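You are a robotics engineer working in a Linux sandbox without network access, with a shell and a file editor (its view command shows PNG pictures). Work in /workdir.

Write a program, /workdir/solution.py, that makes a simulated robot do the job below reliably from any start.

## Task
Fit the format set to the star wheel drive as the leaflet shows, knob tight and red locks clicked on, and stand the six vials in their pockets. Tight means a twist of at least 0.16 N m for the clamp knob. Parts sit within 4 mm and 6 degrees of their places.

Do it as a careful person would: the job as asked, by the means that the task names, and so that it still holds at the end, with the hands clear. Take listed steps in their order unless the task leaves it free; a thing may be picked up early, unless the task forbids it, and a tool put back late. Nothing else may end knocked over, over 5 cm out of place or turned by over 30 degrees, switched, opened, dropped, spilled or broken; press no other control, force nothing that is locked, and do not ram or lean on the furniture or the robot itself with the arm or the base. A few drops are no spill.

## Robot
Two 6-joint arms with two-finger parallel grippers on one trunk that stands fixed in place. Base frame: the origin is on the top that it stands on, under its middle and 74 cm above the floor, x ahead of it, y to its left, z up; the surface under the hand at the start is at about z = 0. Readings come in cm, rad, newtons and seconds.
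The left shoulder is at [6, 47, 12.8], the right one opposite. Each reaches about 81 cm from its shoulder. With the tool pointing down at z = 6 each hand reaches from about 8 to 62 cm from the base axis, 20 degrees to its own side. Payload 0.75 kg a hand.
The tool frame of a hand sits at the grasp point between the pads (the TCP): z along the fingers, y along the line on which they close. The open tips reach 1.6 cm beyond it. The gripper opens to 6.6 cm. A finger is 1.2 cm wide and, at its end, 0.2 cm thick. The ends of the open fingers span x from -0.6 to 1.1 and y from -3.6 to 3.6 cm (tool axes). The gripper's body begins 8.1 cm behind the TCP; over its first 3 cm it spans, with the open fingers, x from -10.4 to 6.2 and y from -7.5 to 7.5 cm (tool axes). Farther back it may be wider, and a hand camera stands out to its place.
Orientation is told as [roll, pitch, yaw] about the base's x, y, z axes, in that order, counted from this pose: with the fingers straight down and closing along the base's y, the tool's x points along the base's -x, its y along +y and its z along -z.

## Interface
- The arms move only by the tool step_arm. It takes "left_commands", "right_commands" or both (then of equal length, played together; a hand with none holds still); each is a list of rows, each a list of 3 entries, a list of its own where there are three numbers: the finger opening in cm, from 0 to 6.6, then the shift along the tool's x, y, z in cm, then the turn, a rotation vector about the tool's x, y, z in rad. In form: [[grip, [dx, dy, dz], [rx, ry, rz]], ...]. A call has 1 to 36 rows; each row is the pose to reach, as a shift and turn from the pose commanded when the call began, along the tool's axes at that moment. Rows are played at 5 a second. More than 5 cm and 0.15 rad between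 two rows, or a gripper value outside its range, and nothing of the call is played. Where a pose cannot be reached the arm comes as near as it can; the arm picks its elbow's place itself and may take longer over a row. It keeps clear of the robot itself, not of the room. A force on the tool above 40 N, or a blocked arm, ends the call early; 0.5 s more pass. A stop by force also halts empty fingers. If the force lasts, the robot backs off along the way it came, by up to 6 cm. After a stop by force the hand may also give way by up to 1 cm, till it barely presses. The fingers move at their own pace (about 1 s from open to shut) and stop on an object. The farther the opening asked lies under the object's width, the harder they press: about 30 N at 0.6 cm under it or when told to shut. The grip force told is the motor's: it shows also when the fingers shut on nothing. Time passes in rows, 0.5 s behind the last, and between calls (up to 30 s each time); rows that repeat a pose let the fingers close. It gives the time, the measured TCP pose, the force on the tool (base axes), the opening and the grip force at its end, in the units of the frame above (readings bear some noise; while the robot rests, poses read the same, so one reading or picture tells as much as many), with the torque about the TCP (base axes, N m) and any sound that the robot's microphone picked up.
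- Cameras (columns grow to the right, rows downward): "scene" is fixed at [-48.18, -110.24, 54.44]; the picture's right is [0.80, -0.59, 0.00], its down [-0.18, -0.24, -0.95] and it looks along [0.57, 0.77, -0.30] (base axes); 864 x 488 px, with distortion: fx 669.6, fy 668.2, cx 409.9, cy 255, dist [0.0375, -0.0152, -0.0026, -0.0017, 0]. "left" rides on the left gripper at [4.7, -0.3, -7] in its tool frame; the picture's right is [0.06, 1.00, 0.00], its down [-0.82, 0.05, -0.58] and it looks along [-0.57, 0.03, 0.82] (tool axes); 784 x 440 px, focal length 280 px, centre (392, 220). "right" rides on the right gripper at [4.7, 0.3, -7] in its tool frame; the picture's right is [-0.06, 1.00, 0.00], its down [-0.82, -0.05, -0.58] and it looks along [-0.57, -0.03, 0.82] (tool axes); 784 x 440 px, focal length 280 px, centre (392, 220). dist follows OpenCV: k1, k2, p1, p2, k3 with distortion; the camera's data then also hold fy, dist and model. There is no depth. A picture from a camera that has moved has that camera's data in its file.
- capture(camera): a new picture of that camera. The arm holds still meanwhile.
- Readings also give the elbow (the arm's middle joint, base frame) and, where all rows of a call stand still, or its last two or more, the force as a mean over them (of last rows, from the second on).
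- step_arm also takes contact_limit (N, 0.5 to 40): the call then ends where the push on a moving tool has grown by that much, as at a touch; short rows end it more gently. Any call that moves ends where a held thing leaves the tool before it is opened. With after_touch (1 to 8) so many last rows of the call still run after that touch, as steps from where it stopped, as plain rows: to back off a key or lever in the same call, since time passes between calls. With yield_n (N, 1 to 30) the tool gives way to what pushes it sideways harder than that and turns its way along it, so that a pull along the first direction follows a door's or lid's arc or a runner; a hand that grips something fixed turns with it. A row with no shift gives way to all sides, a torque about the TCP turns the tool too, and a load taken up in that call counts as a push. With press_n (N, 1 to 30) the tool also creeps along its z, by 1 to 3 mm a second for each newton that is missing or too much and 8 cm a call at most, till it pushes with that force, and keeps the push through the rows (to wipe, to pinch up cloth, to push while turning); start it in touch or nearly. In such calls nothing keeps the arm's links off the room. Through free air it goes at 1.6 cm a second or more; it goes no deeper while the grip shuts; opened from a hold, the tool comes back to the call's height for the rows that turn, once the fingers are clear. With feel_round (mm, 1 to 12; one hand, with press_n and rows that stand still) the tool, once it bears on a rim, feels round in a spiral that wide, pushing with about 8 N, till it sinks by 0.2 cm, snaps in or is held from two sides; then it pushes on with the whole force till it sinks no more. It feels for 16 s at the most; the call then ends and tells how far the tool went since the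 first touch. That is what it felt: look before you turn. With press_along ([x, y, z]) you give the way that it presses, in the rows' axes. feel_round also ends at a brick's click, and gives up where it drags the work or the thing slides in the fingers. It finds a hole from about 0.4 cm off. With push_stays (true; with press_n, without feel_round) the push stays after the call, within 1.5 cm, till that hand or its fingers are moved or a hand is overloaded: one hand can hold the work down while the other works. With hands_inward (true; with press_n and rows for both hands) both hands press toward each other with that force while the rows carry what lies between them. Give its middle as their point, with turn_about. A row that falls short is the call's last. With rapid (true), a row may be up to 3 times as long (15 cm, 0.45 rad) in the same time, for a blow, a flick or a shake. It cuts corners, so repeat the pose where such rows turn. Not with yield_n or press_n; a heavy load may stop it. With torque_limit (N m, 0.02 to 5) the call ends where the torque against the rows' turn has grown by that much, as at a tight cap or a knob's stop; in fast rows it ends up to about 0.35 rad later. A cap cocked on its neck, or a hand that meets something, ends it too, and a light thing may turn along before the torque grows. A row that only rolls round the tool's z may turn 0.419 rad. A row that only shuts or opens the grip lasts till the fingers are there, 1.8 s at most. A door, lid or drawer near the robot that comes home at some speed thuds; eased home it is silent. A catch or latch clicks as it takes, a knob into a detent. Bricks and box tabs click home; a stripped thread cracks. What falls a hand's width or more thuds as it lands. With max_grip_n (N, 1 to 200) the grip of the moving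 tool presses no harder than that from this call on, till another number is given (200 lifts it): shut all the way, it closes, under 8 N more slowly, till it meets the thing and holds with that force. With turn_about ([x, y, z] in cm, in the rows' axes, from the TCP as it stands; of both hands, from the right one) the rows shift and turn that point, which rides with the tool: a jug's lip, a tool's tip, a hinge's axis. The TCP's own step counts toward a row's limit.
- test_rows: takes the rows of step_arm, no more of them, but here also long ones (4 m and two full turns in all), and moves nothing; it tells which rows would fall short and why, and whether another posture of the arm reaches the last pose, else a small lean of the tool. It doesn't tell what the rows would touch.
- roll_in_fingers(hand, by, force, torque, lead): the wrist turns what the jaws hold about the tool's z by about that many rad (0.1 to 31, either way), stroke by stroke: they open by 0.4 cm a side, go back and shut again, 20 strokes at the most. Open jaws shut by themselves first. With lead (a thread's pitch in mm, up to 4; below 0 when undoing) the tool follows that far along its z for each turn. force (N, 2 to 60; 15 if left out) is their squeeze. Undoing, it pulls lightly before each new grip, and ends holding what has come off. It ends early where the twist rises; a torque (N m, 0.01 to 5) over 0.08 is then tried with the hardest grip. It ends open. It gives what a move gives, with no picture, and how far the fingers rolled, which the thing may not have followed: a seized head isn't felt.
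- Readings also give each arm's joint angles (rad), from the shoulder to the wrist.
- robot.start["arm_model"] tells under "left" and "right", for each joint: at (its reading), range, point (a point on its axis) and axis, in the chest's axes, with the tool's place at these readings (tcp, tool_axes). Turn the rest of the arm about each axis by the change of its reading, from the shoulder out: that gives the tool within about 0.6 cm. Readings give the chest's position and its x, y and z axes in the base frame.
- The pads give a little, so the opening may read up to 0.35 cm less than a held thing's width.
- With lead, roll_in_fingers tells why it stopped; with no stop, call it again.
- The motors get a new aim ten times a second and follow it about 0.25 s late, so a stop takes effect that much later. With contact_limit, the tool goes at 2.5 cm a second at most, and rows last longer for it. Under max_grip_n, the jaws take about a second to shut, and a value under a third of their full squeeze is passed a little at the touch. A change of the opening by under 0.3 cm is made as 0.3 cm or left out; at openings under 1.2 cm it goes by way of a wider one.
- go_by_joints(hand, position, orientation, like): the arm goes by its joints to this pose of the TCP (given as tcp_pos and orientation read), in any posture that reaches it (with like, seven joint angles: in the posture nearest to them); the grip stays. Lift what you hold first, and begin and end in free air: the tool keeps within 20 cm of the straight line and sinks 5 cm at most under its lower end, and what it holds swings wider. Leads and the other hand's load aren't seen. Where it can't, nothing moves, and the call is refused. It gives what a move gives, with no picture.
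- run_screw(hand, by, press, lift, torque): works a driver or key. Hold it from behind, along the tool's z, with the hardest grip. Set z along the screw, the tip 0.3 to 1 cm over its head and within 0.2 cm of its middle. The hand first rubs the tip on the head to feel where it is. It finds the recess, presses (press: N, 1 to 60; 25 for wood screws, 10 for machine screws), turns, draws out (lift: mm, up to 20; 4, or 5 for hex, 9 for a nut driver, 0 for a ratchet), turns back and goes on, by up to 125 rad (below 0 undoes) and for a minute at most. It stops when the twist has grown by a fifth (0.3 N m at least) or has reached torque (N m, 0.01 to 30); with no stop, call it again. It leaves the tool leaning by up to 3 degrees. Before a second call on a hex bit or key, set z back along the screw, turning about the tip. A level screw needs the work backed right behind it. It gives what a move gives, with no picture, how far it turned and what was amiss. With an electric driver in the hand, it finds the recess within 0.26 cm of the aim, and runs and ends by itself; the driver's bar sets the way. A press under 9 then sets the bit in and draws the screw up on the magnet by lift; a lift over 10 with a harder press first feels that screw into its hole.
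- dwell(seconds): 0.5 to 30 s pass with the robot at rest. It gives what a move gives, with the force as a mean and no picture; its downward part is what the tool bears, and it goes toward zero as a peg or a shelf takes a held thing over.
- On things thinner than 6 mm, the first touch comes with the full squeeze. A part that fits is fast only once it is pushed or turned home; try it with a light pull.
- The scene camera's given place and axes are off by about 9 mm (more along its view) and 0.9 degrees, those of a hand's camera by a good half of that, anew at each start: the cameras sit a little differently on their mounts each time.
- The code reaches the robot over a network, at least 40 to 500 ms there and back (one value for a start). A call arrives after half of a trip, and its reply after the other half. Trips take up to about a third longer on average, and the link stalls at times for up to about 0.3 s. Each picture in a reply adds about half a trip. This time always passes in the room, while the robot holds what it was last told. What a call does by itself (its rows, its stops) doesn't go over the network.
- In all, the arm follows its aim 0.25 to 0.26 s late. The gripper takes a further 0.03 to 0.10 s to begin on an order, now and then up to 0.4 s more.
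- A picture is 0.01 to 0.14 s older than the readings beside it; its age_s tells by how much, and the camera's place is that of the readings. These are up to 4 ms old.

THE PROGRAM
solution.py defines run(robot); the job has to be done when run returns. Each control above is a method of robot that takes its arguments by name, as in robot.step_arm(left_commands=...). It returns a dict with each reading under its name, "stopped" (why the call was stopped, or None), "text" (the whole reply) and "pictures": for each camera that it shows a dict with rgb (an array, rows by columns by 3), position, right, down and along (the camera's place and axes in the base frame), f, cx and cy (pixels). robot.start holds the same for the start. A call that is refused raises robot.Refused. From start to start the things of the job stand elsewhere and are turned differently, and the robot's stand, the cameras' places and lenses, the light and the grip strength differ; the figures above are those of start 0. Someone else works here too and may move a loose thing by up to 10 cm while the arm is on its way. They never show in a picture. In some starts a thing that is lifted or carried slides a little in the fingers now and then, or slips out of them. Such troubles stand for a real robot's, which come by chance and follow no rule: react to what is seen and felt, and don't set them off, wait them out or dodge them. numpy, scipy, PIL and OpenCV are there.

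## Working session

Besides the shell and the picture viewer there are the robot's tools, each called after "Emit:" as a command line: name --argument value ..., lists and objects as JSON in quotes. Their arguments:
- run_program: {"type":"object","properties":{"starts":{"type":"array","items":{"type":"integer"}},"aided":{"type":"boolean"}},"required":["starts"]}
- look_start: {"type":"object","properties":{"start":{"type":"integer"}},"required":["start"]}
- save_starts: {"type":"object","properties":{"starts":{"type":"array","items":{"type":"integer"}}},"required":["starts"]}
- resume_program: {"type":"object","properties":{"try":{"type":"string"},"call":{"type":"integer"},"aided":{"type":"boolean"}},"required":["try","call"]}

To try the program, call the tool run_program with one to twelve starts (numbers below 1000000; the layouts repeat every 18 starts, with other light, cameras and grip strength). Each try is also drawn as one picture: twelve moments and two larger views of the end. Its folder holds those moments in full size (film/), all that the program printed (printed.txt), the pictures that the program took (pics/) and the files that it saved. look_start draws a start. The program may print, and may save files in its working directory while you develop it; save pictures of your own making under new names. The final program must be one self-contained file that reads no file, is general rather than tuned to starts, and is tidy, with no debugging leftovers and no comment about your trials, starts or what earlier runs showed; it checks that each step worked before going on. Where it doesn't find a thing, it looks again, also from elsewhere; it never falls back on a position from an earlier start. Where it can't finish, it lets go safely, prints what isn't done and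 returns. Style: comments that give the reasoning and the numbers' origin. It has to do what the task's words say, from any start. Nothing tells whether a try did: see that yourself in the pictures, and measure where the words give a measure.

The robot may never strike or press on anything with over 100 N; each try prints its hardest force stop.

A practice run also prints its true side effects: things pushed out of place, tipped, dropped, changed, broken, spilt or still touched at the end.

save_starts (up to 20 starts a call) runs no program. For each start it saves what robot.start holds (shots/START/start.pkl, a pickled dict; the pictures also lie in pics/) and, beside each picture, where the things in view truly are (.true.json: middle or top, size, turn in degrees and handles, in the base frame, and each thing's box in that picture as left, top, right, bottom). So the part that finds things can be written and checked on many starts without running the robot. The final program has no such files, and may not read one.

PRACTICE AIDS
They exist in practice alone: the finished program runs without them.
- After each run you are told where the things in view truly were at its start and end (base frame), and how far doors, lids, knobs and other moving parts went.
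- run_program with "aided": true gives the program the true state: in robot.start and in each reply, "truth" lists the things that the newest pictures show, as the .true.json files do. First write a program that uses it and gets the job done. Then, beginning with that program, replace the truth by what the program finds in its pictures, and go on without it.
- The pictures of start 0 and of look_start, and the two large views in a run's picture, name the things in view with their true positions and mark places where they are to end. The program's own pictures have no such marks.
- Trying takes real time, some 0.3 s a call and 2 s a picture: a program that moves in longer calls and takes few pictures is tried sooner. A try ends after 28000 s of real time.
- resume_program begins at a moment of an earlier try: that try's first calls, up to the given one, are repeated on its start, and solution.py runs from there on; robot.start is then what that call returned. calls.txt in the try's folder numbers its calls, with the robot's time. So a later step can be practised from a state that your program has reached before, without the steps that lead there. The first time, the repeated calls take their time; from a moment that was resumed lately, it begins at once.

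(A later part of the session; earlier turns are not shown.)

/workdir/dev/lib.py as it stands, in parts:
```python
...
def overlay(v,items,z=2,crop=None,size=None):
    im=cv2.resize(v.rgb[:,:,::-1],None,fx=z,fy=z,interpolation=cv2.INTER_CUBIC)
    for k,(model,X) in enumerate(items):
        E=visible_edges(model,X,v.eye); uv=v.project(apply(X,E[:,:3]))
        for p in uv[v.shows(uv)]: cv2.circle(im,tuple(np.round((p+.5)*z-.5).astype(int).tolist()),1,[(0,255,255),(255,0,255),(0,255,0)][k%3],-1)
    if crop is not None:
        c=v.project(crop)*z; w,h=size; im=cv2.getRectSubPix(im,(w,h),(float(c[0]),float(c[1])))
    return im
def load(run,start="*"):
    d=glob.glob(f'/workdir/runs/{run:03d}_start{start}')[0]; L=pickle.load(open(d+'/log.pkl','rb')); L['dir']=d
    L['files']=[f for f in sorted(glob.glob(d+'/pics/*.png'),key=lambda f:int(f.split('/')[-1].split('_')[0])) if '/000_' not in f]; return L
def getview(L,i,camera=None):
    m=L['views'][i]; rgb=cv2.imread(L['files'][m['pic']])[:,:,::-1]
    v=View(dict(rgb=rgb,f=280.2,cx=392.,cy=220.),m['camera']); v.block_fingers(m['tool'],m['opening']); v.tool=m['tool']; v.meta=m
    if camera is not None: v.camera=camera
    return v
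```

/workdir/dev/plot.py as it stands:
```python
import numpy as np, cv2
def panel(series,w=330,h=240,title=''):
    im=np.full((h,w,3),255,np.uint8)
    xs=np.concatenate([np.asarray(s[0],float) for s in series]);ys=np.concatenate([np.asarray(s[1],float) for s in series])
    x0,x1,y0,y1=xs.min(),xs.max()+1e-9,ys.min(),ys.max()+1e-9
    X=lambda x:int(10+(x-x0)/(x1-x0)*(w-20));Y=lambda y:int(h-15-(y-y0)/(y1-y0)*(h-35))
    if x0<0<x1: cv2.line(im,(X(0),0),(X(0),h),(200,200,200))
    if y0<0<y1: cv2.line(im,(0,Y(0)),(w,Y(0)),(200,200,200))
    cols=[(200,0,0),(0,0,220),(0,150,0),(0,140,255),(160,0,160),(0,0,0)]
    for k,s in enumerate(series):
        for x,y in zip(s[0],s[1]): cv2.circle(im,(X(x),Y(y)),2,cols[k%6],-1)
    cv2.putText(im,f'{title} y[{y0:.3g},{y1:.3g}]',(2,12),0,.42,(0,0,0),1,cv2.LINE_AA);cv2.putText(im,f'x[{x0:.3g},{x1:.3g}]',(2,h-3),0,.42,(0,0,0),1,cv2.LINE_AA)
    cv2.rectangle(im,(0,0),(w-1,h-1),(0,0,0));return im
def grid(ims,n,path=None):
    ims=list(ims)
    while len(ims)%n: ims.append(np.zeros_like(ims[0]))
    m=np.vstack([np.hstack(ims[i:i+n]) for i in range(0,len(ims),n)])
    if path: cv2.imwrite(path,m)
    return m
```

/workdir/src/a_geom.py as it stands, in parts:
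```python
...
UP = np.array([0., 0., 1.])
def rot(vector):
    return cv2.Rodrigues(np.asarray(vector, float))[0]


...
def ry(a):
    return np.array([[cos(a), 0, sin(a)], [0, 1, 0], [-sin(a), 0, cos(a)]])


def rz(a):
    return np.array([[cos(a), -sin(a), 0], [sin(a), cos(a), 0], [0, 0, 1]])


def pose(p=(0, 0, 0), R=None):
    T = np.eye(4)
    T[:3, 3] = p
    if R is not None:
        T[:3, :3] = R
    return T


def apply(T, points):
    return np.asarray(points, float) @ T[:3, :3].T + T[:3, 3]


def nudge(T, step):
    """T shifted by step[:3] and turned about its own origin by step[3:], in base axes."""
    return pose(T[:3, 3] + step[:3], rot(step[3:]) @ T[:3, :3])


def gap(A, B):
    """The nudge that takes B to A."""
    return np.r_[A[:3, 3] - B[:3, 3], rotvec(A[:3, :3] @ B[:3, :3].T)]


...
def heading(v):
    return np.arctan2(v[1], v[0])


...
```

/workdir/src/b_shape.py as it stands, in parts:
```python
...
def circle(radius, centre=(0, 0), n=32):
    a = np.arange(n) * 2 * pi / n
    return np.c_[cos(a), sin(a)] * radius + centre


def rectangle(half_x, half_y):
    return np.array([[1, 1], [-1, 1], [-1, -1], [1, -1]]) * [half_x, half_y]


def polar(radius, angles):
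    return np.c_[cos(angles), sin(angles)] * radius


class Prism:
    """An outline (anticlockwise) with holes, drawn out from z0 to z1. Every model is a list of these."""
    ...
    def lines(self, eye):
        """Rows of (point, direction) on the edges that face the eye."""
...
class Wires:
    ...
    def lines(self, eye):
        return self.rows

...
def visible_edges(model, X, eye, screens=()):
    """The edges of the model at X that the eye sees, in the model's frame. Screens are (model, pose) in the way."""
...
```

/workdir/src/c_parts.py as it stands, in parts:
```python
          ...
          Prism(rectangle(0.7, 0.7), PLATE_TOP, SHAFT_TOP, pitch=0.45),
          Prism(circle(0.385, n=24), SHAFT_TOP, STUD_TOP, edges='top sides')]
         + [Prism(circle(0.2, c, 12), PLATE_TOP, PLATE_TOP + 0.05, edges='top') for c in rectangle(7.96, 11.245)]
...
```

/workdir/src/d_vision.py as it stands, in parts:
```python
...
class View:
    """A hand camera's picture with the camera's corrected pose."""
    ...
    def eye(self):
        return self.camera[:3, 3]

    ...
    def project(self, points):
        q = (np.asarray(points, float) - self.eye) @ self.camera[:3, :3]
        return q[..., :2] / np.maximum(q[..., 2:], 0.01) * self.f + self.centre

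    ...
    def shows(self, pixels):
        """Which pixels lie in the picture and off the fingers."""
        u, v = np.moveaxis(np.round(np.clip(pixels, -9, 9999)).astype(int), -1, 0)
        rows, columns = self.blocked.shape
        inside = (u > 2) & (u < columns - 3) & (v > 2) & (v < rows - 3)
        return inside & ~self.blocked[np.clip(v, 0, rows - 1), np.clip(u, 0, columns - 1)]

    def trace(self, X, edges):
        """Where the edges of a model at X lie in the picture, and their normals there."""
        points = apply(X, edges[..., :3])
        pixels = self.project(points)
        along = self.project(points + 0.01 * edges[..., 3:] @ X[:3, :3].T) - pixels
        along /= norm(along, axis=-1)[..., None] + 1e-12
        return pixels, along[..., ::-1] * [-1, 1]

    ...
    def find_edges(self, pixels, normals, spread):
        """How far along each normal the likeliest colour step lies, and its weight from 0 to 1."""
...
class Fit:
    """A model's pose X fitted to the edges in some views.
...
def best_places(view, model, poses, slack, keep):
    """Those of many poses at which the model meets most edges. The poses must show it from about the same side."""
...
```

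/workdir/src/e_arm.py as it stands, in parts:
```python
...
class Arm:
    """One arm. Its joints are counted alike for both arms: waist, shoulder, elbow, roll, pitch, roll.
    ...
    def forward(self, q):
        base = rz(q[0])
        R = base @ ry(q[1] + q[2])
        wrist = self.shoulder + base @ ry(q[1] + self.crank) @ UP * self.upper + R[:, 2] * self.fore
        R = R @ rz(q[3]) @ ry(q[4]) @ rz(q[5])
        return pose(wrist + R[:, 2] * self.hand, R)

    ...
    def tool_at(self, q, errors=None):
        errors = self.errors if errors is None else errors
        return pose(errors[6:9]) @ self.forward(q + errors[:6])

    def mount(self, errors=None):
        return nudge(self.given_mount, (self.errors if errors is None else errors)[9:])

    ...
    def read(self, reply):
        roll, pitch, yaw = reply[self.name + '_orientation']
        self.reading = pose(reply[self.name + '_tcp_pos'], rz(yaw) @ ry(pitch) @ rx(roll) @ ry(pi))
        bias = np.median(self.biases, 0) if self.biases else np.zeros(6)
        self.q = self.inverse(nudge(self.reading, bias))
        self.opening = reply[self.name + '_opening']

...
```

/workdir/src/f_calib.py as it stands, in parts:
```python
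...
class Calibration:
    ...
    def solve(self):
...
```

View /workdir/viz/a.png

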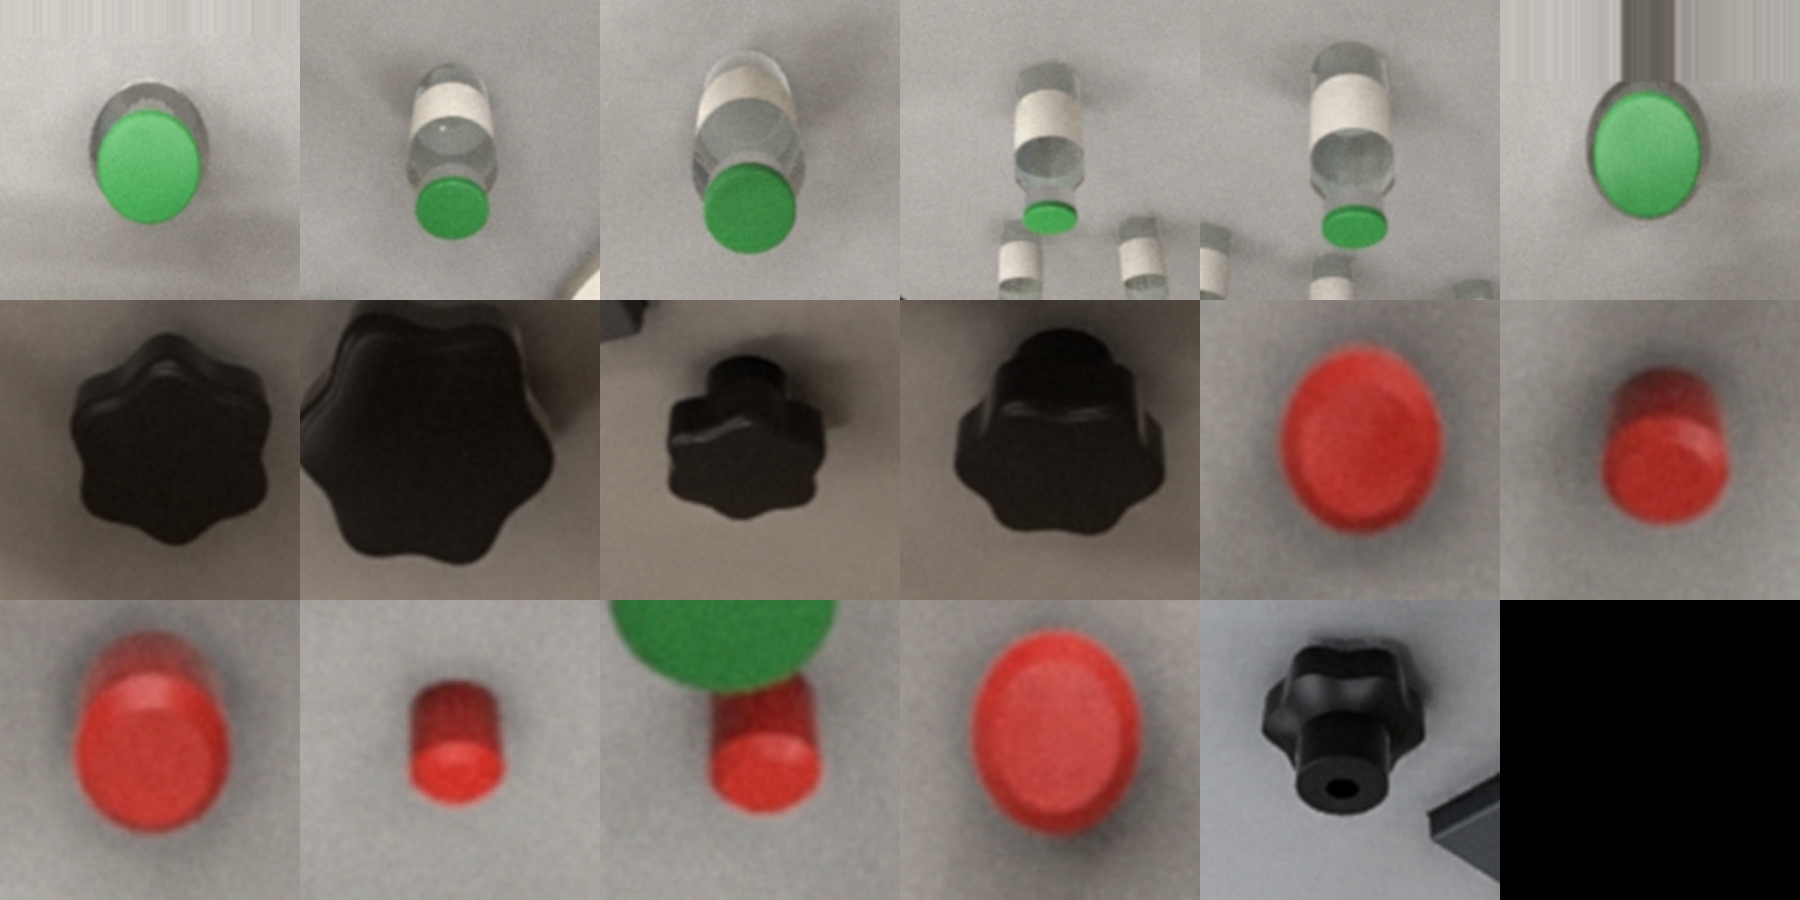

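View /workdir/viz/b.png

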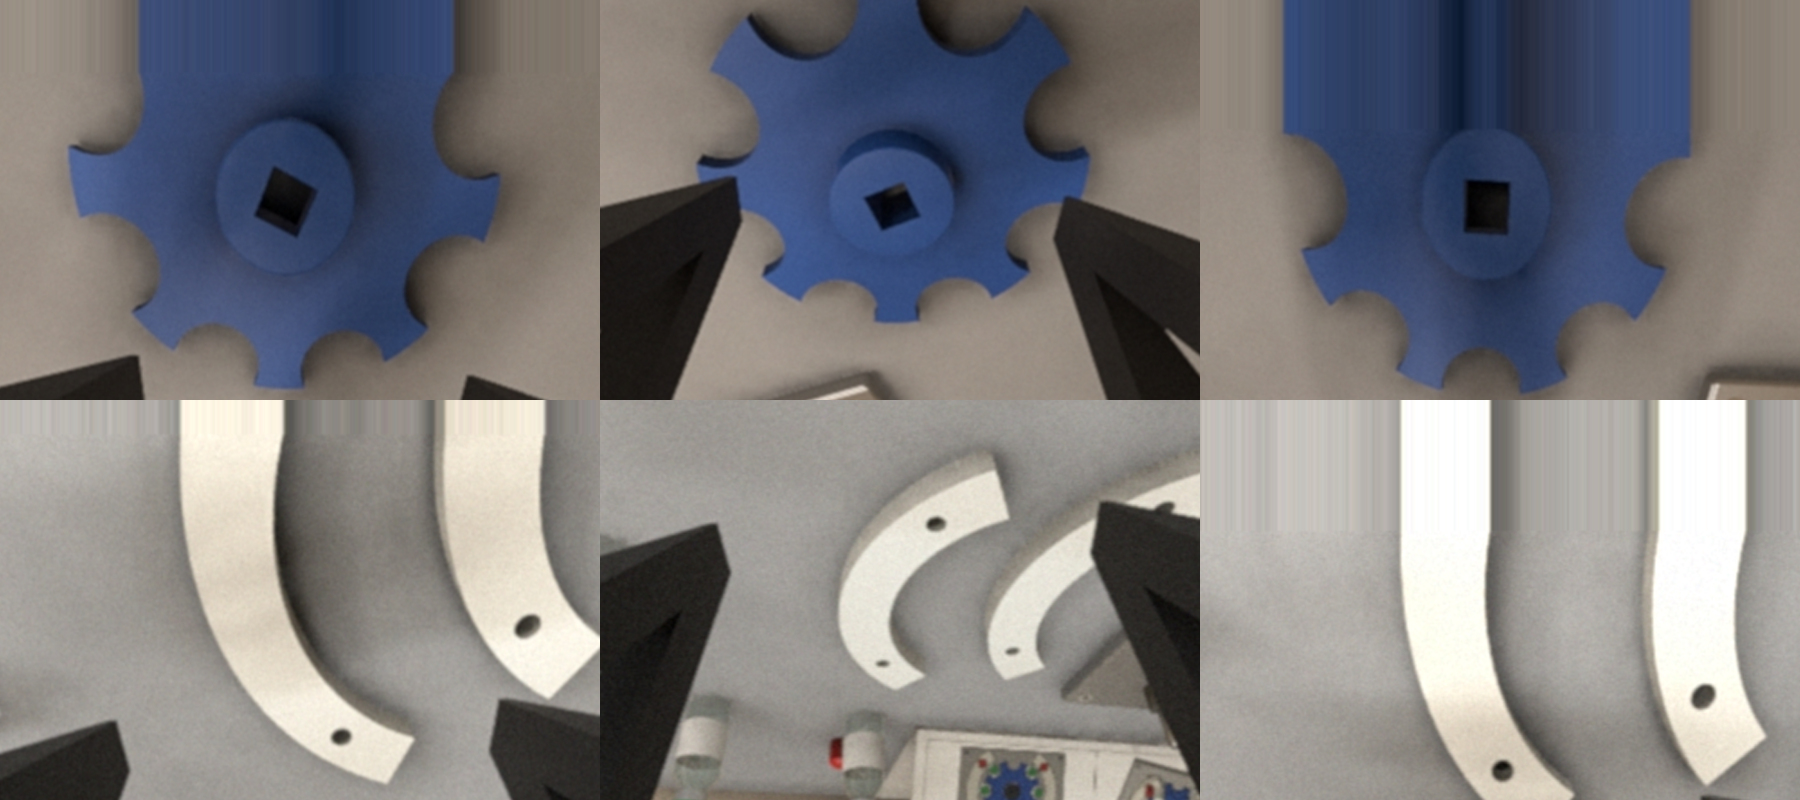

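```bash
cd /workdir/dev; cat > geo.py <<'EOF'
from lib import *
from scipy.spatial import cKDTree
def wheel_outline(R,P,rp):
    a=np.arccos((R*R+P*P-rp*rp)/(2*R*P)); b=np.arccos((R*R-P*P-rp*rp)/(2*P*rp))
    one=np.vstack([polar(rp,np.linspace(-b,b-2*pi,15))+[P,0],polar(R,np.linspace(a,pi/4-a,5)[1:-1])])
    return np.vstack([one@rz(k*pi/4)[:2,:2].T for k in range(8)])
def band(ri,ro,h,mid=9.3):
    a=np.linspace(-h,h,41); return np.vstack([polar(ro,a),polar(ri,a[::-1])])-[mid,0]
def lobes(r,a,b):
    t=np.arange(72)*2*pi/72; return polar((r+a*cos(6*t)+b*cos(12*t))[:,None],t)
M={'bronze thrust ring':(lambda R,r,h:[Prism(circle(R,n=64),0,h,[circle(r,n=48)],pitch=.2)],[2.2,1.02,.8]),
 'thick steel washer':(lambda R,r,h:[Prism(circle(R,n=64),0,h,[circle(r,n=48)],pitch=.15)],[1.9,.42,.8]),
 'star wheel':(lambda R,P,rp,h,rh,H,a:[Prism(wheel_outline(R,P,rp),0,h,pitch=.3),Prism(circle(rh,n=48),h,H,[rectangle(a,a)],pitch=.2)],[6.6,6.1,1.6,.8,2.0,2.2,.72]),
 'curved guide':(lambda ri,ro,ha,h,px,py,r:[Prism(band(ri,ro,ha),0,h,[circle(r,(px-9.3,s*py)) for s in(-1,1)],pitch=.2)],[7.8,10.8,.96,1.4,7.335,5.73,.45]),
 'clamp knob':(lambda r,a,b,h,H,rb:[Prism(lobes(r,a,b),h,H,pitch=.2),Prism(circle(rb),0,h,pitch=.2)],[1.95,.15,0,1.7,3.2,1.1]),
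 'quick lock':(lambda r,h,r2,H:[Prism(circle(r),0,h,pitch=.15),Prism(circle(r2),H-.01,H,pitch=.15,edges='top')],[1.1,2.0,.88,2.2]),
 'test vial':(lambda rc,h,H,r,l0,l1:[Prism(circle(rc),h,H,pitch=.15),Prism(circle(r),l0,l1,pitch=.2)],[1.1,7.3,7.8,1.5,1.7,4.2])}
def adjust(name,views,X0):
    make,p=M[name]; p=np.array(p,float); p0=p.copy(); n=len(p); m=make(*p)
    yaws={'star wheel':np.arange(0,pi/2,.05),'curved guide':np.arange(-.2,.2,.03),'clamp knob':np.arange(0,pi/3,.06)}.get(name,[0])
    rng=np.arange(-1.5,1.51,.15) if name!='curved guide' else np.arange(-3,3,.2)
    v=views[1]; X=best_places(v,m,[nudge(X0,np.r_[x,y,0,0,0,a]) for x in rng for y in rng for a in yaws],2,5)
    X=max((Fit([v],m,x,[1,1,.01,.001,.001,.1]) for x in X),key=lambda f:f.quality).X
    Xs=[Fit([v],m,X,[.2,.2,.05,.003,.003,.01]).X for v in views]
    for it,spread in enumerate([4,3,3,2,2,1.5,1.5,1,1,1]):
        m=make(*p); ms=[make(*(p+e)) for e in np.eye(n)*1e-3]; N=n+6*len(views); H=np.zeros((N,N)); g=np.zeros(N); qs=[]
        for k,v in enumerate(views):
            E=visible_edges(m,Xs[k],v.eye); pix,nor=v.trace(Xs[k],E); ok=v.shows(pix); E,pix,nor=E[ok],pix[ok],nor[ok]
            sh,w=v.find_edges(pix,nor,spread); J=np.zeros((len(E),N)); eye=apply(inv(Xs[k]),v.eye)
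            for j,mm in enumerate(ms):
                E2=np.vstack([q.lines(eye) for q in mm]); d,i=cKDTree(E2).query(E); J[:,j]=((v.project(apply(Xs[k],E2[i,:3]))-pix)*nor).sum(1)/1e-3*(d<.02)
            for j,e in enumerate(np.eye(6)*1e-4): J[:,n+6*k+j]=((v.project(apply(nudge(Xs[k],e),E[:,:3]))-pix)*nor).sum(1)/1e-4
            w=w/(1+(sh/(.6*spread))**2); H+=J.T@(J*w[:,None]); g+=J.T@(w*sh); qs.append(np.mean(w*np.exp(-.5*(sh/.7)**2)))
            P=np.diag(1/np.array([.1,.1,.02,.003,.003,.01])**2); s=slice(n+6*k,n+6*k+6); H[s,s]+=P; g[s]+=P@gap(X,Xs[k])
        H[:n,:n]+=np.eye(n)*4; g[:n]+=4*(p0-p); st=np.linalg.solve(H,g); p+=st[:n]; Xs=[nudge(x,st[n+6*k:n+6*k+6]) for k,x in enumerate(Xs)]
        d=np.mean([gap(x,X) for x in Xs],0)*[1,1,0,0,0,1]; X=nudge(X,d)
    print(name,p,'+-',np.sqrt(np.diag(inv(H))[:n]),'q',np.round(qs,2)); print('   at',X[:3,3],heading(X[:3,0])*57.3,'scatter mm',np.std([gap(x,X)[:3] for x in Xs],0)*10)
    return [overlay(v,[(make(*p),x)],z=1.6 if name in('star wheel','curved guide') else 2.5,crop=x[:3,3]+UP*p[-1]*0+UP*(5 if 'vial' in name else 1),size=(400,330)) for v,x in zip(views,Xs)]
ims=[]
for s in (2,14):
    L=load(7,s)
    for name in M:
        no=[(i,t) for nm,i,t in L['notes'] if nm==name]
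        if len(no)<2: continue
        t=no[0][1]; r=adjust(name,[getview(L,i) for i,_ in no],pose(t['centre'][:2]+[0],rz(np.radians(t['yaw'])*(name=='curved guide'))))
        if s==2 and 'ring' not in name: ims+=r[1:3]
grid(ims,4,'/workdir/viz/a.png')
EOF
python3 geo.py
```

```text
bronze thrust ring [2.16  1.01  0.686] +- [0.005 0.005 0.017] q [0.79 0.69 0.66 0.78 0.72 0.91]
   at [42.411 42.095 -0.005] 3.073146890557584 scatter mm [0.671 0.164 0.07 ]
thick steel washer [1.86  0.414 0.712] +- [0.005 0.006 0.025] q [0.7  0.67 0.67 0.72]
   at [26.443 38.632 -0.004] 2.5718031896357254 scatter mm [0.834 0.371 0.055]
star wheel [6.779 6.383 1.641 0.714 2.052 2.11  0.71 ] +- [0.012 0.011 0.005 0.027 0.005 0.028 0.006] q [0.65 0.68 0.61 0.65]
   at [19.061 13.856  0.013] 0.06029539696842894 scatter mm [0.112 0.329 0.044]
curved guide [ 7.592 10.553  0.981  1.353  7.284  5.693  0.392] +- [0.021 0.021 0.002 0.014 0.026 0.016 0.009] q [0.54 0.67 0.58 0.57 0.61 0.53]
   at [ 37.765 -32.077  -0.007] -89.63945895678599 scatter mm [0.651 0.163 0.059]
clamp knob [1.957 0.167 0.004 1.842 2.971 1.133] +- [0.007 0.005 0.005 0.039 0.031 0.027] q [0.67 0.68 0.64 0.6 ]
   at [56.151 37.97  -0.006] 37.92836661476272 scatter mm [0.51  0.278 0.071]
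quick lock [1.084 1.747 0.806 2.123] +- [0.004 0.027 0.006 0.03 ] q [0.66 0.64 0.54 0.54 0.49 0.77]
   at [ 18.21  -16.845  -0.001] -4.40195240207332 scatter mm [0.383 0.228 0.033]
test vial [1.094 7.236 7.475 1.512 1.687 4.356] +- [0.005 0.045 0.043 0.008 0.068 0.055] q [0.64 0.64 0.5  0.69 0.69 0.32]
   at [ 38.263 -44.62   -0.001] -0.771927644851059 scatter mm [0.146 0.37  0.074]
bronze thrust ring [2.173 1.023 0.697] +- [0.005 0.004 0.016] q [0.76 0.72 0.72 0.78 0.78 0.78]
   at [40.304 47.559 -0.005] 0.5122946370120097 scatter mm [0.356 0.359 0.082]
thick steel washer [1.868 0.427 0.716] +- [0.004 0.006 0.015] q [0.5  0.56 0.42 0.71 0.71 0.81]
   at [31.808 47.365 -0.003] -0.6887625329752657 scatter mm [0.335 0.144 0.102]
star wheel [6.774 6.372 1.637 0.725 2.03  2.087 0.713] +- [0.011 0.011 0.005 0.025 0.005 0.027 0.006] q [0.75 0.72 0.66 0.76]
   at [14.207 15.8    0.015] 77.8936875341521 scatter mm [0.167 0.214 0.104]
curved guide [ 8.071 10.72   0.977  1.387  7.414  5.778  0.411] +- [0.019 0.02  0.002 0.015 0.025 0.015 0.009] q [0.81 0.77 0.77 0.76 0.72 0.75]
   at [ 32.234 -26.829  -0.003] -90.62763740703109 scatter mm [0.327 0.663 0.027]
quick lock [1.072 1.761 0.798 2.113] +- [0.005 0.023 0.007 0.023] q [0.58 0.67 0.7  0.69 0.62]
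   at [ 1.279 -7.261 -0.002] -6.0467102926693945 scatter mm [0.747 0.865 0.056]
test vial [1.088 7.513 7.808 1.518 2.012 4.652] +- [0.006 0.045 0.042 0.008 0.07  0.056] q [0.28 0.71 0.55 0.76 0.68 0.19]
   at [ 43.119 -32.853  -0.001] -2.1595545269235195 scatter mm [0.348 0.691 0.062]
```

View /workdir/viz/a.png

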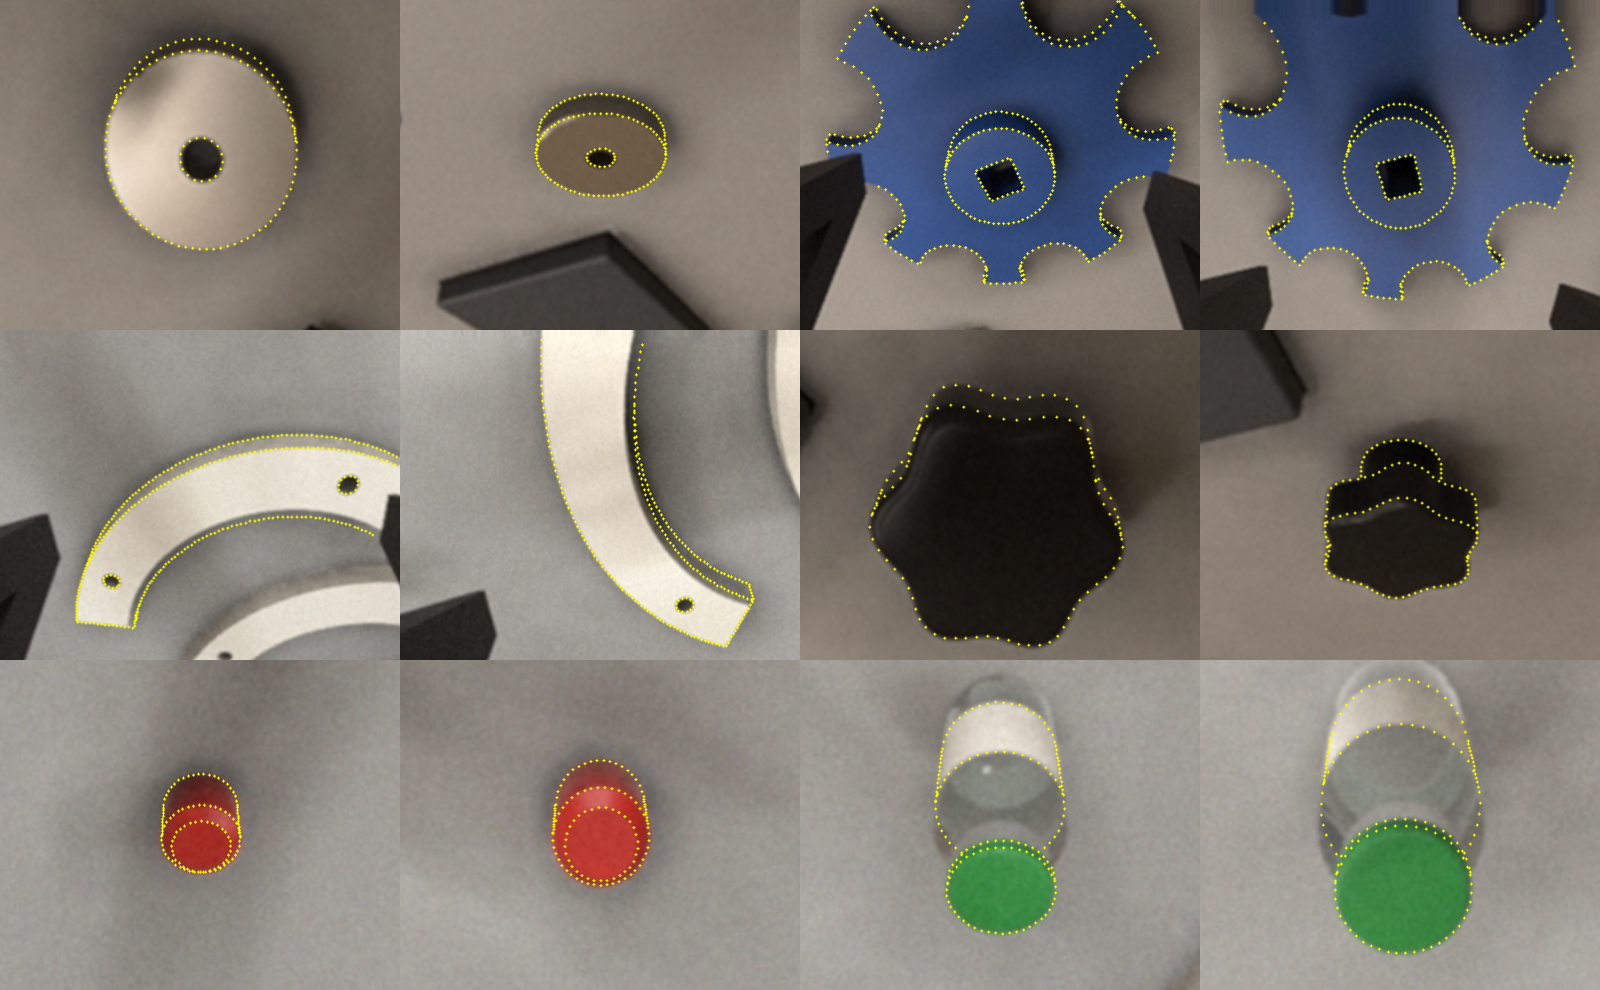

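```bash
cd /workdir/dev; python3 - <<'EOF'
s=open('lib.py').read()
s=s.replace("v=View(dict(rgb=rgb,f=280.2,cx=392.,cy=220.),m['camera'])","p=L['start']['pictures'][m['hand']]; v=View(dict(rgb=rgb,f=p['f'],cx=p['cx'],cy=p['cy']),m['camera'])")
s+='''
class Fake:
    def __init__(s,start): s.start=start
'''
open('lib.py','w').write(s)
EOF
cat > ba2.py <<'EOF'
import sys
from lib import *
from scipy.spatial import cKDTree
src=open('geo.py').read(); exec(src[src.index('def wheel_outline'):src.index('M={')])
def plate(hx,hy,top,sh,st,ur,ut,sx,sy,px,py,r1,z1,r2,z2):
    return ([Prism(rectangle(hx,hy),0,top,pitch=1.2,edges='top'),Prism(rectangle(sh,sh),top,st,pitch=.45),Prism(circle(ur,n=24),st,ut,edges='top sides')]
      +[Prism(circle(.2,c,12),top,top+.05,edges='top') for c in rectangle(sx,sy)]+[Prism(circle(r1,c,24),top,z1,pitch=.45) for c in rectangle(px,py)]+[Prism(circle(r2,c,24),z1,z2,edges='top sides') for c in rectangle(px,py)])
M={'plate':(plate,[9.1,12.37,1.2,.7,5.93,.39,8.54,8.04,11.35,5.787,7.407,.8,2.8,.4,5.4],[9,10]),
 'bronze thrust ring':(lambda R,r,h:[Prism(circle(R,n=64),0,h,[circle(r,n=48)],pitch=.2)],[2.19,1.03,.8],[]),
 'thick steel washer':(lambda R,r,h:[Prism(circle(R,n=64),0,h,[circle(r,n=48)],pitch=.15)],[1.89,.42,.8],[]),
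 'star wheel':(lambda R,P,rp,h,rh,H,a:[Prism(wheel_outline(R,P,rp),0,h,pitch=.3),Prism(circle(rh,n=48),h,H,[rectangle(a,a)],pitch=.2)],[6.8,6.4,1.65,.8,2.05,2.2,.72],[]),
 'curved guide':(lambda ri,ro,ha,h,px,py,r:[Prism(band(ri,ro,ha,9.4),0,h,[circle(r,(px-9.4,s*py)) for s in(-1,1)],pitch=.2)],[8.1,10.7,.977,1.4,7.407,5.787,.42],[]),
 'clamp knob':(lambda r,a,h,H,rb:[Prism(lobes(r,a,0),h,H,pitch=.2),Prism(circle(rb),0,h,pitch=.2)],[1.96,.167,1.9,3.1,1.13],[]),
 'quick lock':(lambda r,h,r2,H:[Prism(circle(r),0,h,pitch=.15),Prism(circle(r2),H-.01,H,pitch=.15,edges='top')],[1.09,1.85,.8,2.2],[]),
 'test vial':(lambda rc,h,H,r,l0,l1:[Prism(circle(rc),h,H,pitch=.15),Prism(circle(r),l0,l1,pitch=.2)],[1.1,7.5,7.8,1.52,2,4.65],[])}
AT={2:{'bronze thrust ring':(42.41,42.1,0),'thick steel washer':(26.44,38.63,0),'star wheel':(19.06,13.86,0),'curved guide':(37.77,-32.3,-89.6),'clamp knob':(56.15,37.97,37.9),'quick lock':(18.21,-16.85,0),'test vial':(38.26,-44.62,0)},
 14:{'bronze thrust ring':(40.3,47.56,0),'thick steel washer':(31.81,47.37,0),'star wheel':(14.21,15.8,77.9),'curved guide':(32.23,-26.86,-90.6),'quick lock':(1.28,-7.26,0),'test vial':(43.12,-32.85,0)}}
obs=[]; starts={}
for s in (2,14):
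    L=load(7,s); arms={h:Arm(Fake(L['start']),h) for h in('left','right')}; place,errs=L['cal']
    for a,e in zip(arms.values(),errs): a.errors=e
    starts[s]=arms; AT[s]['plate']=(place[0],place[1],place[2]*57.296)
    for name,i in [('plate',i) for i in range(16)]+[(n,i) for n,i,_ in L['notes']]:
        if name not in AT[s]: continue
        v=getview(L,i); a=arms[v.meta['hand']]; v.camera=a.tool_at(v.meta['q'])@a.mount(); x,y,w=AT[s][name]; X=pose([x,y,0],rz(np.radians(w)))
        obs.append([s,name,v,X])
P={n:np.array(m[1],float) for n,m in M.items()}
for spread in (3,2,1.5,1.2,1):
    out=[]
    for o in obs:
        s,name,v,X=o; make=M[name][0]; p=P[name]; m=make(*p); n=len(p)
        X=o[3]=Fit([v],m,X,[.15]*3+[.003]*3,spreads=(spread,spread)).X
        if spread>1: continue
        E=visible_edges(m,X,v.eye); pix,nor=v.trace(X,E); ok=v.shows(pix); E,pix,nor=E[ok],pix[ok],nor[ok]
        sh,w=v.find_edges(pix,nor,1.2); J=np.zeros((len(E),n+7)); eye=apply(inv(X),v.eye)
        for j,e in enumerate(np.eye(n)*1e-3):
            E2=np.vstack([q.lines(eye) for q in make(*(p+e))]); d,i=cKDTree(E2).query(E); J[:,j]=((v.project(apply(X,E2[i,:3]))-pix)*nor).sum(1)/1e-3*(d<.02)
        for j,e in enumerate(np.eye(6)*1e-4): J[:,n+j]=((v.project(apply(nudge(X,e),E[:,:3]))-pix)*nor).sum(1)/1e-4
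        J[:,-1]=((pix-v.centre)*nor).sum(1)
        w=w/(1+(sh/.8)**2); out.append(dict(s=s,name=name,hand=v.meta['hand'],q=v.meta['q'],camera=v.camera,X=X,H=J.T@(J*w[:,None]),g=J.T@(w*sh)))
pickle.dump((out,P,AT,{s:load(7,s)['start'] for s in starts},{s:{h:a.errors for h,a in A.items()} for s,A in starts.items()}),open('ba2.pkl','wb'))
EOF
python3 ba2.py
cat > ba3.py <<'EOF'
from lib import *
out,P,AT,ST,E0=pickle.load(open('ba2.pkl','rb'))
arms={(s,h):Arm(Fake(ST[s]),h) for s in ST for h in('left','right')}
def torques(a,q):
    r1=a.upper*sin(q[1]+a.crank); r2=a.fore*sin(q[1]+q[2]); T=a.forward(q); base=rz(q[0]); R=base@ry(q[1]+q[2]); h=T[:3,2]*10
    t=np.cross(h,-UP); ax=base[:,1]
    return np.array([0,(1.0*r1*1.9+1.3*r2+t@ax)/60,(1.3*r2+t@ax)/45,t@R[:,2]/10,t@(R@rz(q[3]))[:,1]/10,0])
def camera(a,q,e):
    q=q+e[:6]+e[17:23]*torques(a,q)
    B=pose(a.shoulder+e[6:9],rot([e[15],e[16],0]))@pose(-a.shoulder)
    return B@a.forward(q)@nudge(a.given_mount,e[9:15])
def solve(tag,tilt=1e-6,sag=1e-6,f=1e-6,base=.5,show=False,fix=True):
    idx={}; sig=[]; x0=[]
    def add(k,v,s): idx[k]=np.arange(len(x0),len(x0)+len(v)); x0.extend(v); sig.extend(np.broadcast_to(s,len(v)))
    for n,p in P.items():
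        sg=np.full(len(p),.1)
        if fix and n in('star wheel',): sg[[5]]=.005
        if fix and n in('curved guide',): sg[3]=.005
        add(n,np.zeros(len(p)),sg)
    for k in arms: add(k,np.zeros(23),np.r_[.025,.01,.015,.035,.035,.035,[base]*3,[.45]*3,[.007]*3,[tilt]*2,[sag]*6]); add((k,'f'),[0],f)
    for s in AT:
        for n,a in AT[s].items(): add((s,n,0),[a[0],a[1],np.radians(a[2])],[9,9,1])
    for i in range(len(out)): add(i,np.zeros(6),np.r_[[.02]*3,[.001]*3])
    x0=np.array(x0,float); sig=np.array(sig,float); x=x0.copy()
    for (s,h) in arms: x[idx[(s,h)][:15]]=E0[s][h]
    for it in range(3):
        H=np.diag(1/sig**2); g=(x0-x)/sig**2; cost=0; res=[]
        for i,o in enumerate(out):
            k=(o['s'],o['hand']); ii=np.r_[idx[k],idx[(o['s'],o['name'],0)],idx[i]]; a=arms[k]
            def rel(y): return gap(o['camera']@inv(nudge(camera(a,o['q'],y[:23]),y[26:]))@pose([y[23],y[24],0],rz(y[25])),o['X'])
            r=rel(x[ii]); J=np.array([rel(x[ii]+e)-r for e in np.eye(len(ii))*1e-6]).T/1e-6; n=len(P[o['name']])
            A=np.zeros((n+7,n+len(ii)+1)); A[:n,:n]=np.eye(n); A[n:n+6,n:-1]=J; A[-1,-1]=1; jj=np.r_[idx[o['name']],ii,idx[(k,'f')]]; u=np.r_[x[idx[o['name']]],r,x[idx[(k,'f')]]]
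            H[np.ix_(jj,jj)]+=A.T@o['H']@A; g[jj]+=A.T@(o['g']-o['H']@u); cost+=u@o['H']@u-2*u@o['g']
        cost+=(((x-x0)/sig)**2).sum(); x+=np.linalg.solve(H,g)
    N=np.array([x[idx[i]] for i in range(len(out))]); print(tag,'cost %.0f'%cost,'view noise',N.std(0)*[10,10,10,1e3,1e3,1e3])
    if show:
        sd=np.sqrt(np.diag(inv(H)))
        for n,p in P.items(): print('  ',n,p+x[idx[n]])
        for k in arms: print('  ',k,np.round(x[idx[k]]*np.r_[[1e3]*6,[10]*6,[1e3]*11],1),'f',x[idx[(k,'f')]]*100)
        print('   sd',np.round(sd[idx[k]]*np.r_[[1e3]*6,[10]*6,[1e3]*11],1))
solve('plain .12',base=.12); solve('plain',show=True); solve('tilt',tilt=.01); solve('sag',sag=.02); solve('f',f=.01); solve('all',tilt=.01,sag=.02,f=.01,show=True)
EOF
python3 ba3.py
```

```text
plain .12 cost 481 view noise [0.111 0.12  0.159 0.678 0.645 0.317]
plain cost 479 view noise [0.112 0.12  0.159 0.677 0.647 0.321]
   plate [ 9.07  12.335  1.19   0.695  5.886  0.385  8.491  8.013 11.321  5.768  7.388  0.796  2.768  0.391  5.368]
   bronze thrust ring [2.184 1.025 0.725]
   thick steel washer [1.88  0.422 0.75 ]
   star wheel [6.82  6.419 1.653 0.783 2.054 2.196 0.716]
   curved guide [ 8.059 10.709  0.979  1.397  7.4    5.773  0.406]
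   clamp knob [1.972 0.169 1.862 3.023 1.136]
   quick lock [1.085 1.791 0.807 2.145]
   test vial [1.087 7.536 7.817 1.52  2.019 4.674]
   (2, 'left') [ 10.6   3.9  -2.5 -25.5  39.9  55.3   1.5   0.7   1.1   2.2  -1.7  -8.4  -8.2   1.5   2.4   0.   -0.    0.    0.    0.    0.   -0.    0. ] f [0.]
   (2, 'right') [ 25.9   8.5  -3.1 -67.2   1.2  -9.6  -1.6  -0.7  -0.3  -6.   -1.8   1.1  -1.   -2.3  -0.2  -0.   -0.    0.    0.    0.   -0.    0.    0. ] f [0.]
   (14, 'left') [-14.   -1.8   3.   31.7  10.2   1.1  -1.3  -0.2   0.5   2.2   5.   -1.   -1.3  -2.2  -0.5  -0.    0.    0.   -0.   -0.    0.   -0.    0. ] f [0.]
   (14, 'right') [-17.6  -3.6  -7.4  37.1  61.6 -44.1   1.3   0.2  -0.3  -3.8   1.7   9.5  -1.2   1.   -2.    0.    0.    0.   -0.   -0.    0.   -0.    0. ] f [-0.]
   sd [7.  1.1 2.1 0.6 1.7 7.  4.8 3.5 0.9 0.2 0.4 0.6 0.8 0.9 6.8 0.  0.  0.  0.  0.  0.  0.  0. ]
tilt cost 259 view noise [0.071 0.083 0.105 0.394 0.419 0.254]
sag cost 441 view noise [0.107 0.11  0.152 0.626 0.653 0.32 ]
f cost 479 view noise [0.111 0.12  0.159 0.677 0.646 0.321]
all cost 240 view noise [0.071 0.079 0.102 0.383 0.417 0.262]
   plate [ 9.071 12.336  1.191  0.695  5.886  0.385  8.493  8.015 11.321  5.769  7.389  0.796  2.769  0.391  5.369]
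   bronze thrust ring [2.186 1.026 0.726]
   thick steel washer [1.88  0.422 0.743]
   star wheel [6.816 6.416 1.652 0.783 2.052 2.196 0.716]
   curved guide [ 8.063 10.714  0.979  1.396  7.403  5.777  0.406]
   clamp knob [1.98  0.17  1.901 3.066 1.123]
   quick lock [1.085 1.793 0.807 2.152]
   test vial [1.09  7.515 7.793 1.52  1.996 4.65 ]
   (2, 'left') [ 11.3   2.5   0.1 -26.3  40.6  54.8   1.5  -0.    0.    2.3  -1.4  -9.   -6.4   1.5   2.3   0.4  -3.4   0.    0.4  -0.3   1.1  -2.8   0. ] f [-0.006]
   (2, 'right') [ 24.9   4.7   2.6 -65.8   1.6 -10.3  -1.5   0.   -2.7  -6.2  -2.4   0.1  -4.4  -0.7  -0.2  -5.2  -4.4   0.   -1.   -3.7 -10.3  -6.3   0. ] f [-0.273]
   (14, 'left') [-14.2  -2.7   0.   32.4  10.9   1.2  -1.3  -0.2   0.6   2.2   4.9  -1.2  -2.2  -3.   -0.5   0.8   2.7   0.   -1.1   4.6   1.9  -5.9   0. ] f [0.031]
   (14, 'right') [-17.   -2.7  -8.5  35.8  62.6 -44.3   1.3   0.2  -1.4  -3.8   2.2   7.8   1.9   1.5  -2.    2.4   5.6   0.    0.4  -1.5  -4.4  -2.6   0. ] f [0.154]
   sd [ 7.1  3.7  7.   0.8  2.1  7.   4.8  3.6  1.5  0.3  0.4  1.1  0.9  1.3  6.8  1.8  1.3 20.   1.6  7.4  4.   3.8 20. ]
```

```bash
cd /workdir/dev
cat > an8.py <<'EOF'
from lib import *
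a=cv2.imread('/workdir/shots/0/pics/000_scene.png'); b=cv2.imread('/workdir/shots/14/pics/000_scene.png')
L=load(7,14); c=getview(L,len(L['views'])-2).rgb[:,:,::-1]; d=getview(L,8).rgb[:,:,::-1]
grid([a,b,cv2.resize(c,(864,488)),cv2.resize(d,(864,488))],2,'/workdir/viz/a.png')
for name,k,r in L['calls'][-2:]: print(r['text'][-700:])
EOF
python3 an8.py
```

```text
ft_joint angles: [-0.019, -0.314, 0.0, 1.784, 0.033, 1.663, 0.005]
left_elbow: [2.42, 46.89, 43.21]
right_tcp_pos: [3.48, -3.29, 18.49]
right_orientation: [0.002, -0.079, 1.297]
right_ft_force: [2.2, -16.0, -6.6]
right_ft_torque: [0.33, 0.07, 0.04]
right_opening: 6.61
right_grip_force: 0.0
right_joint angles: [1.639, 0.222, 0.0, 1.428, -0.024, 1.417, 0.346]
right_elbow: [5.11, -34.6, 40.79]
right hand out of reach, approached as far as the arm can: row 11 (row 11: the arm would meet the robot's body; short by 0.7 cm and 0.052 rad)
right joints allow a turn about the tool's z of: [2.618, -0.873]
chest position: [0.0, 0.01, 12.79]
chest axes: [[1.0, 0.0, 0.0], [0.0, 1.0, 0.0], [0.0, 0.0, 1.0]]
0.1
left_joint angles: [-0.019, -0.314, 0.0, 1.784, 0.033, 1.663, 0.005]
left_elbow: [2.42, 46.89, 43.21]
right_tcp_pos: [3.47, -3.26, 18.49]
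right_orientation: [0.002, -0.079, 1.297]
right_ft_force: [2.2, -11.7, -3.1]
right_ft_torque: [0.01, 0.05, 0.0]
right_opening: 6.61
right_grip_force: 0.1
right_joint angles: [1.641, 0.222, 0.0, 1.428, -0.026, 1.417, 0.346]
right_elbow: [5.11, -34.6, 40.79]
right hand out of reach, approached as far as the arm can: row 1 (row 1: the arm would meet the robot's body; short by 1.9 cm and 0.017 rad)
right joints allow a turn about the tool's z of: [2.618, 0.0]
chest position: [0.0, 0.01, 12.79]
chest axes: [[1.0, 0.0, 0.0], [0.0, 1.0, 0.0], [0.0, 0.0, 1.0]]
```

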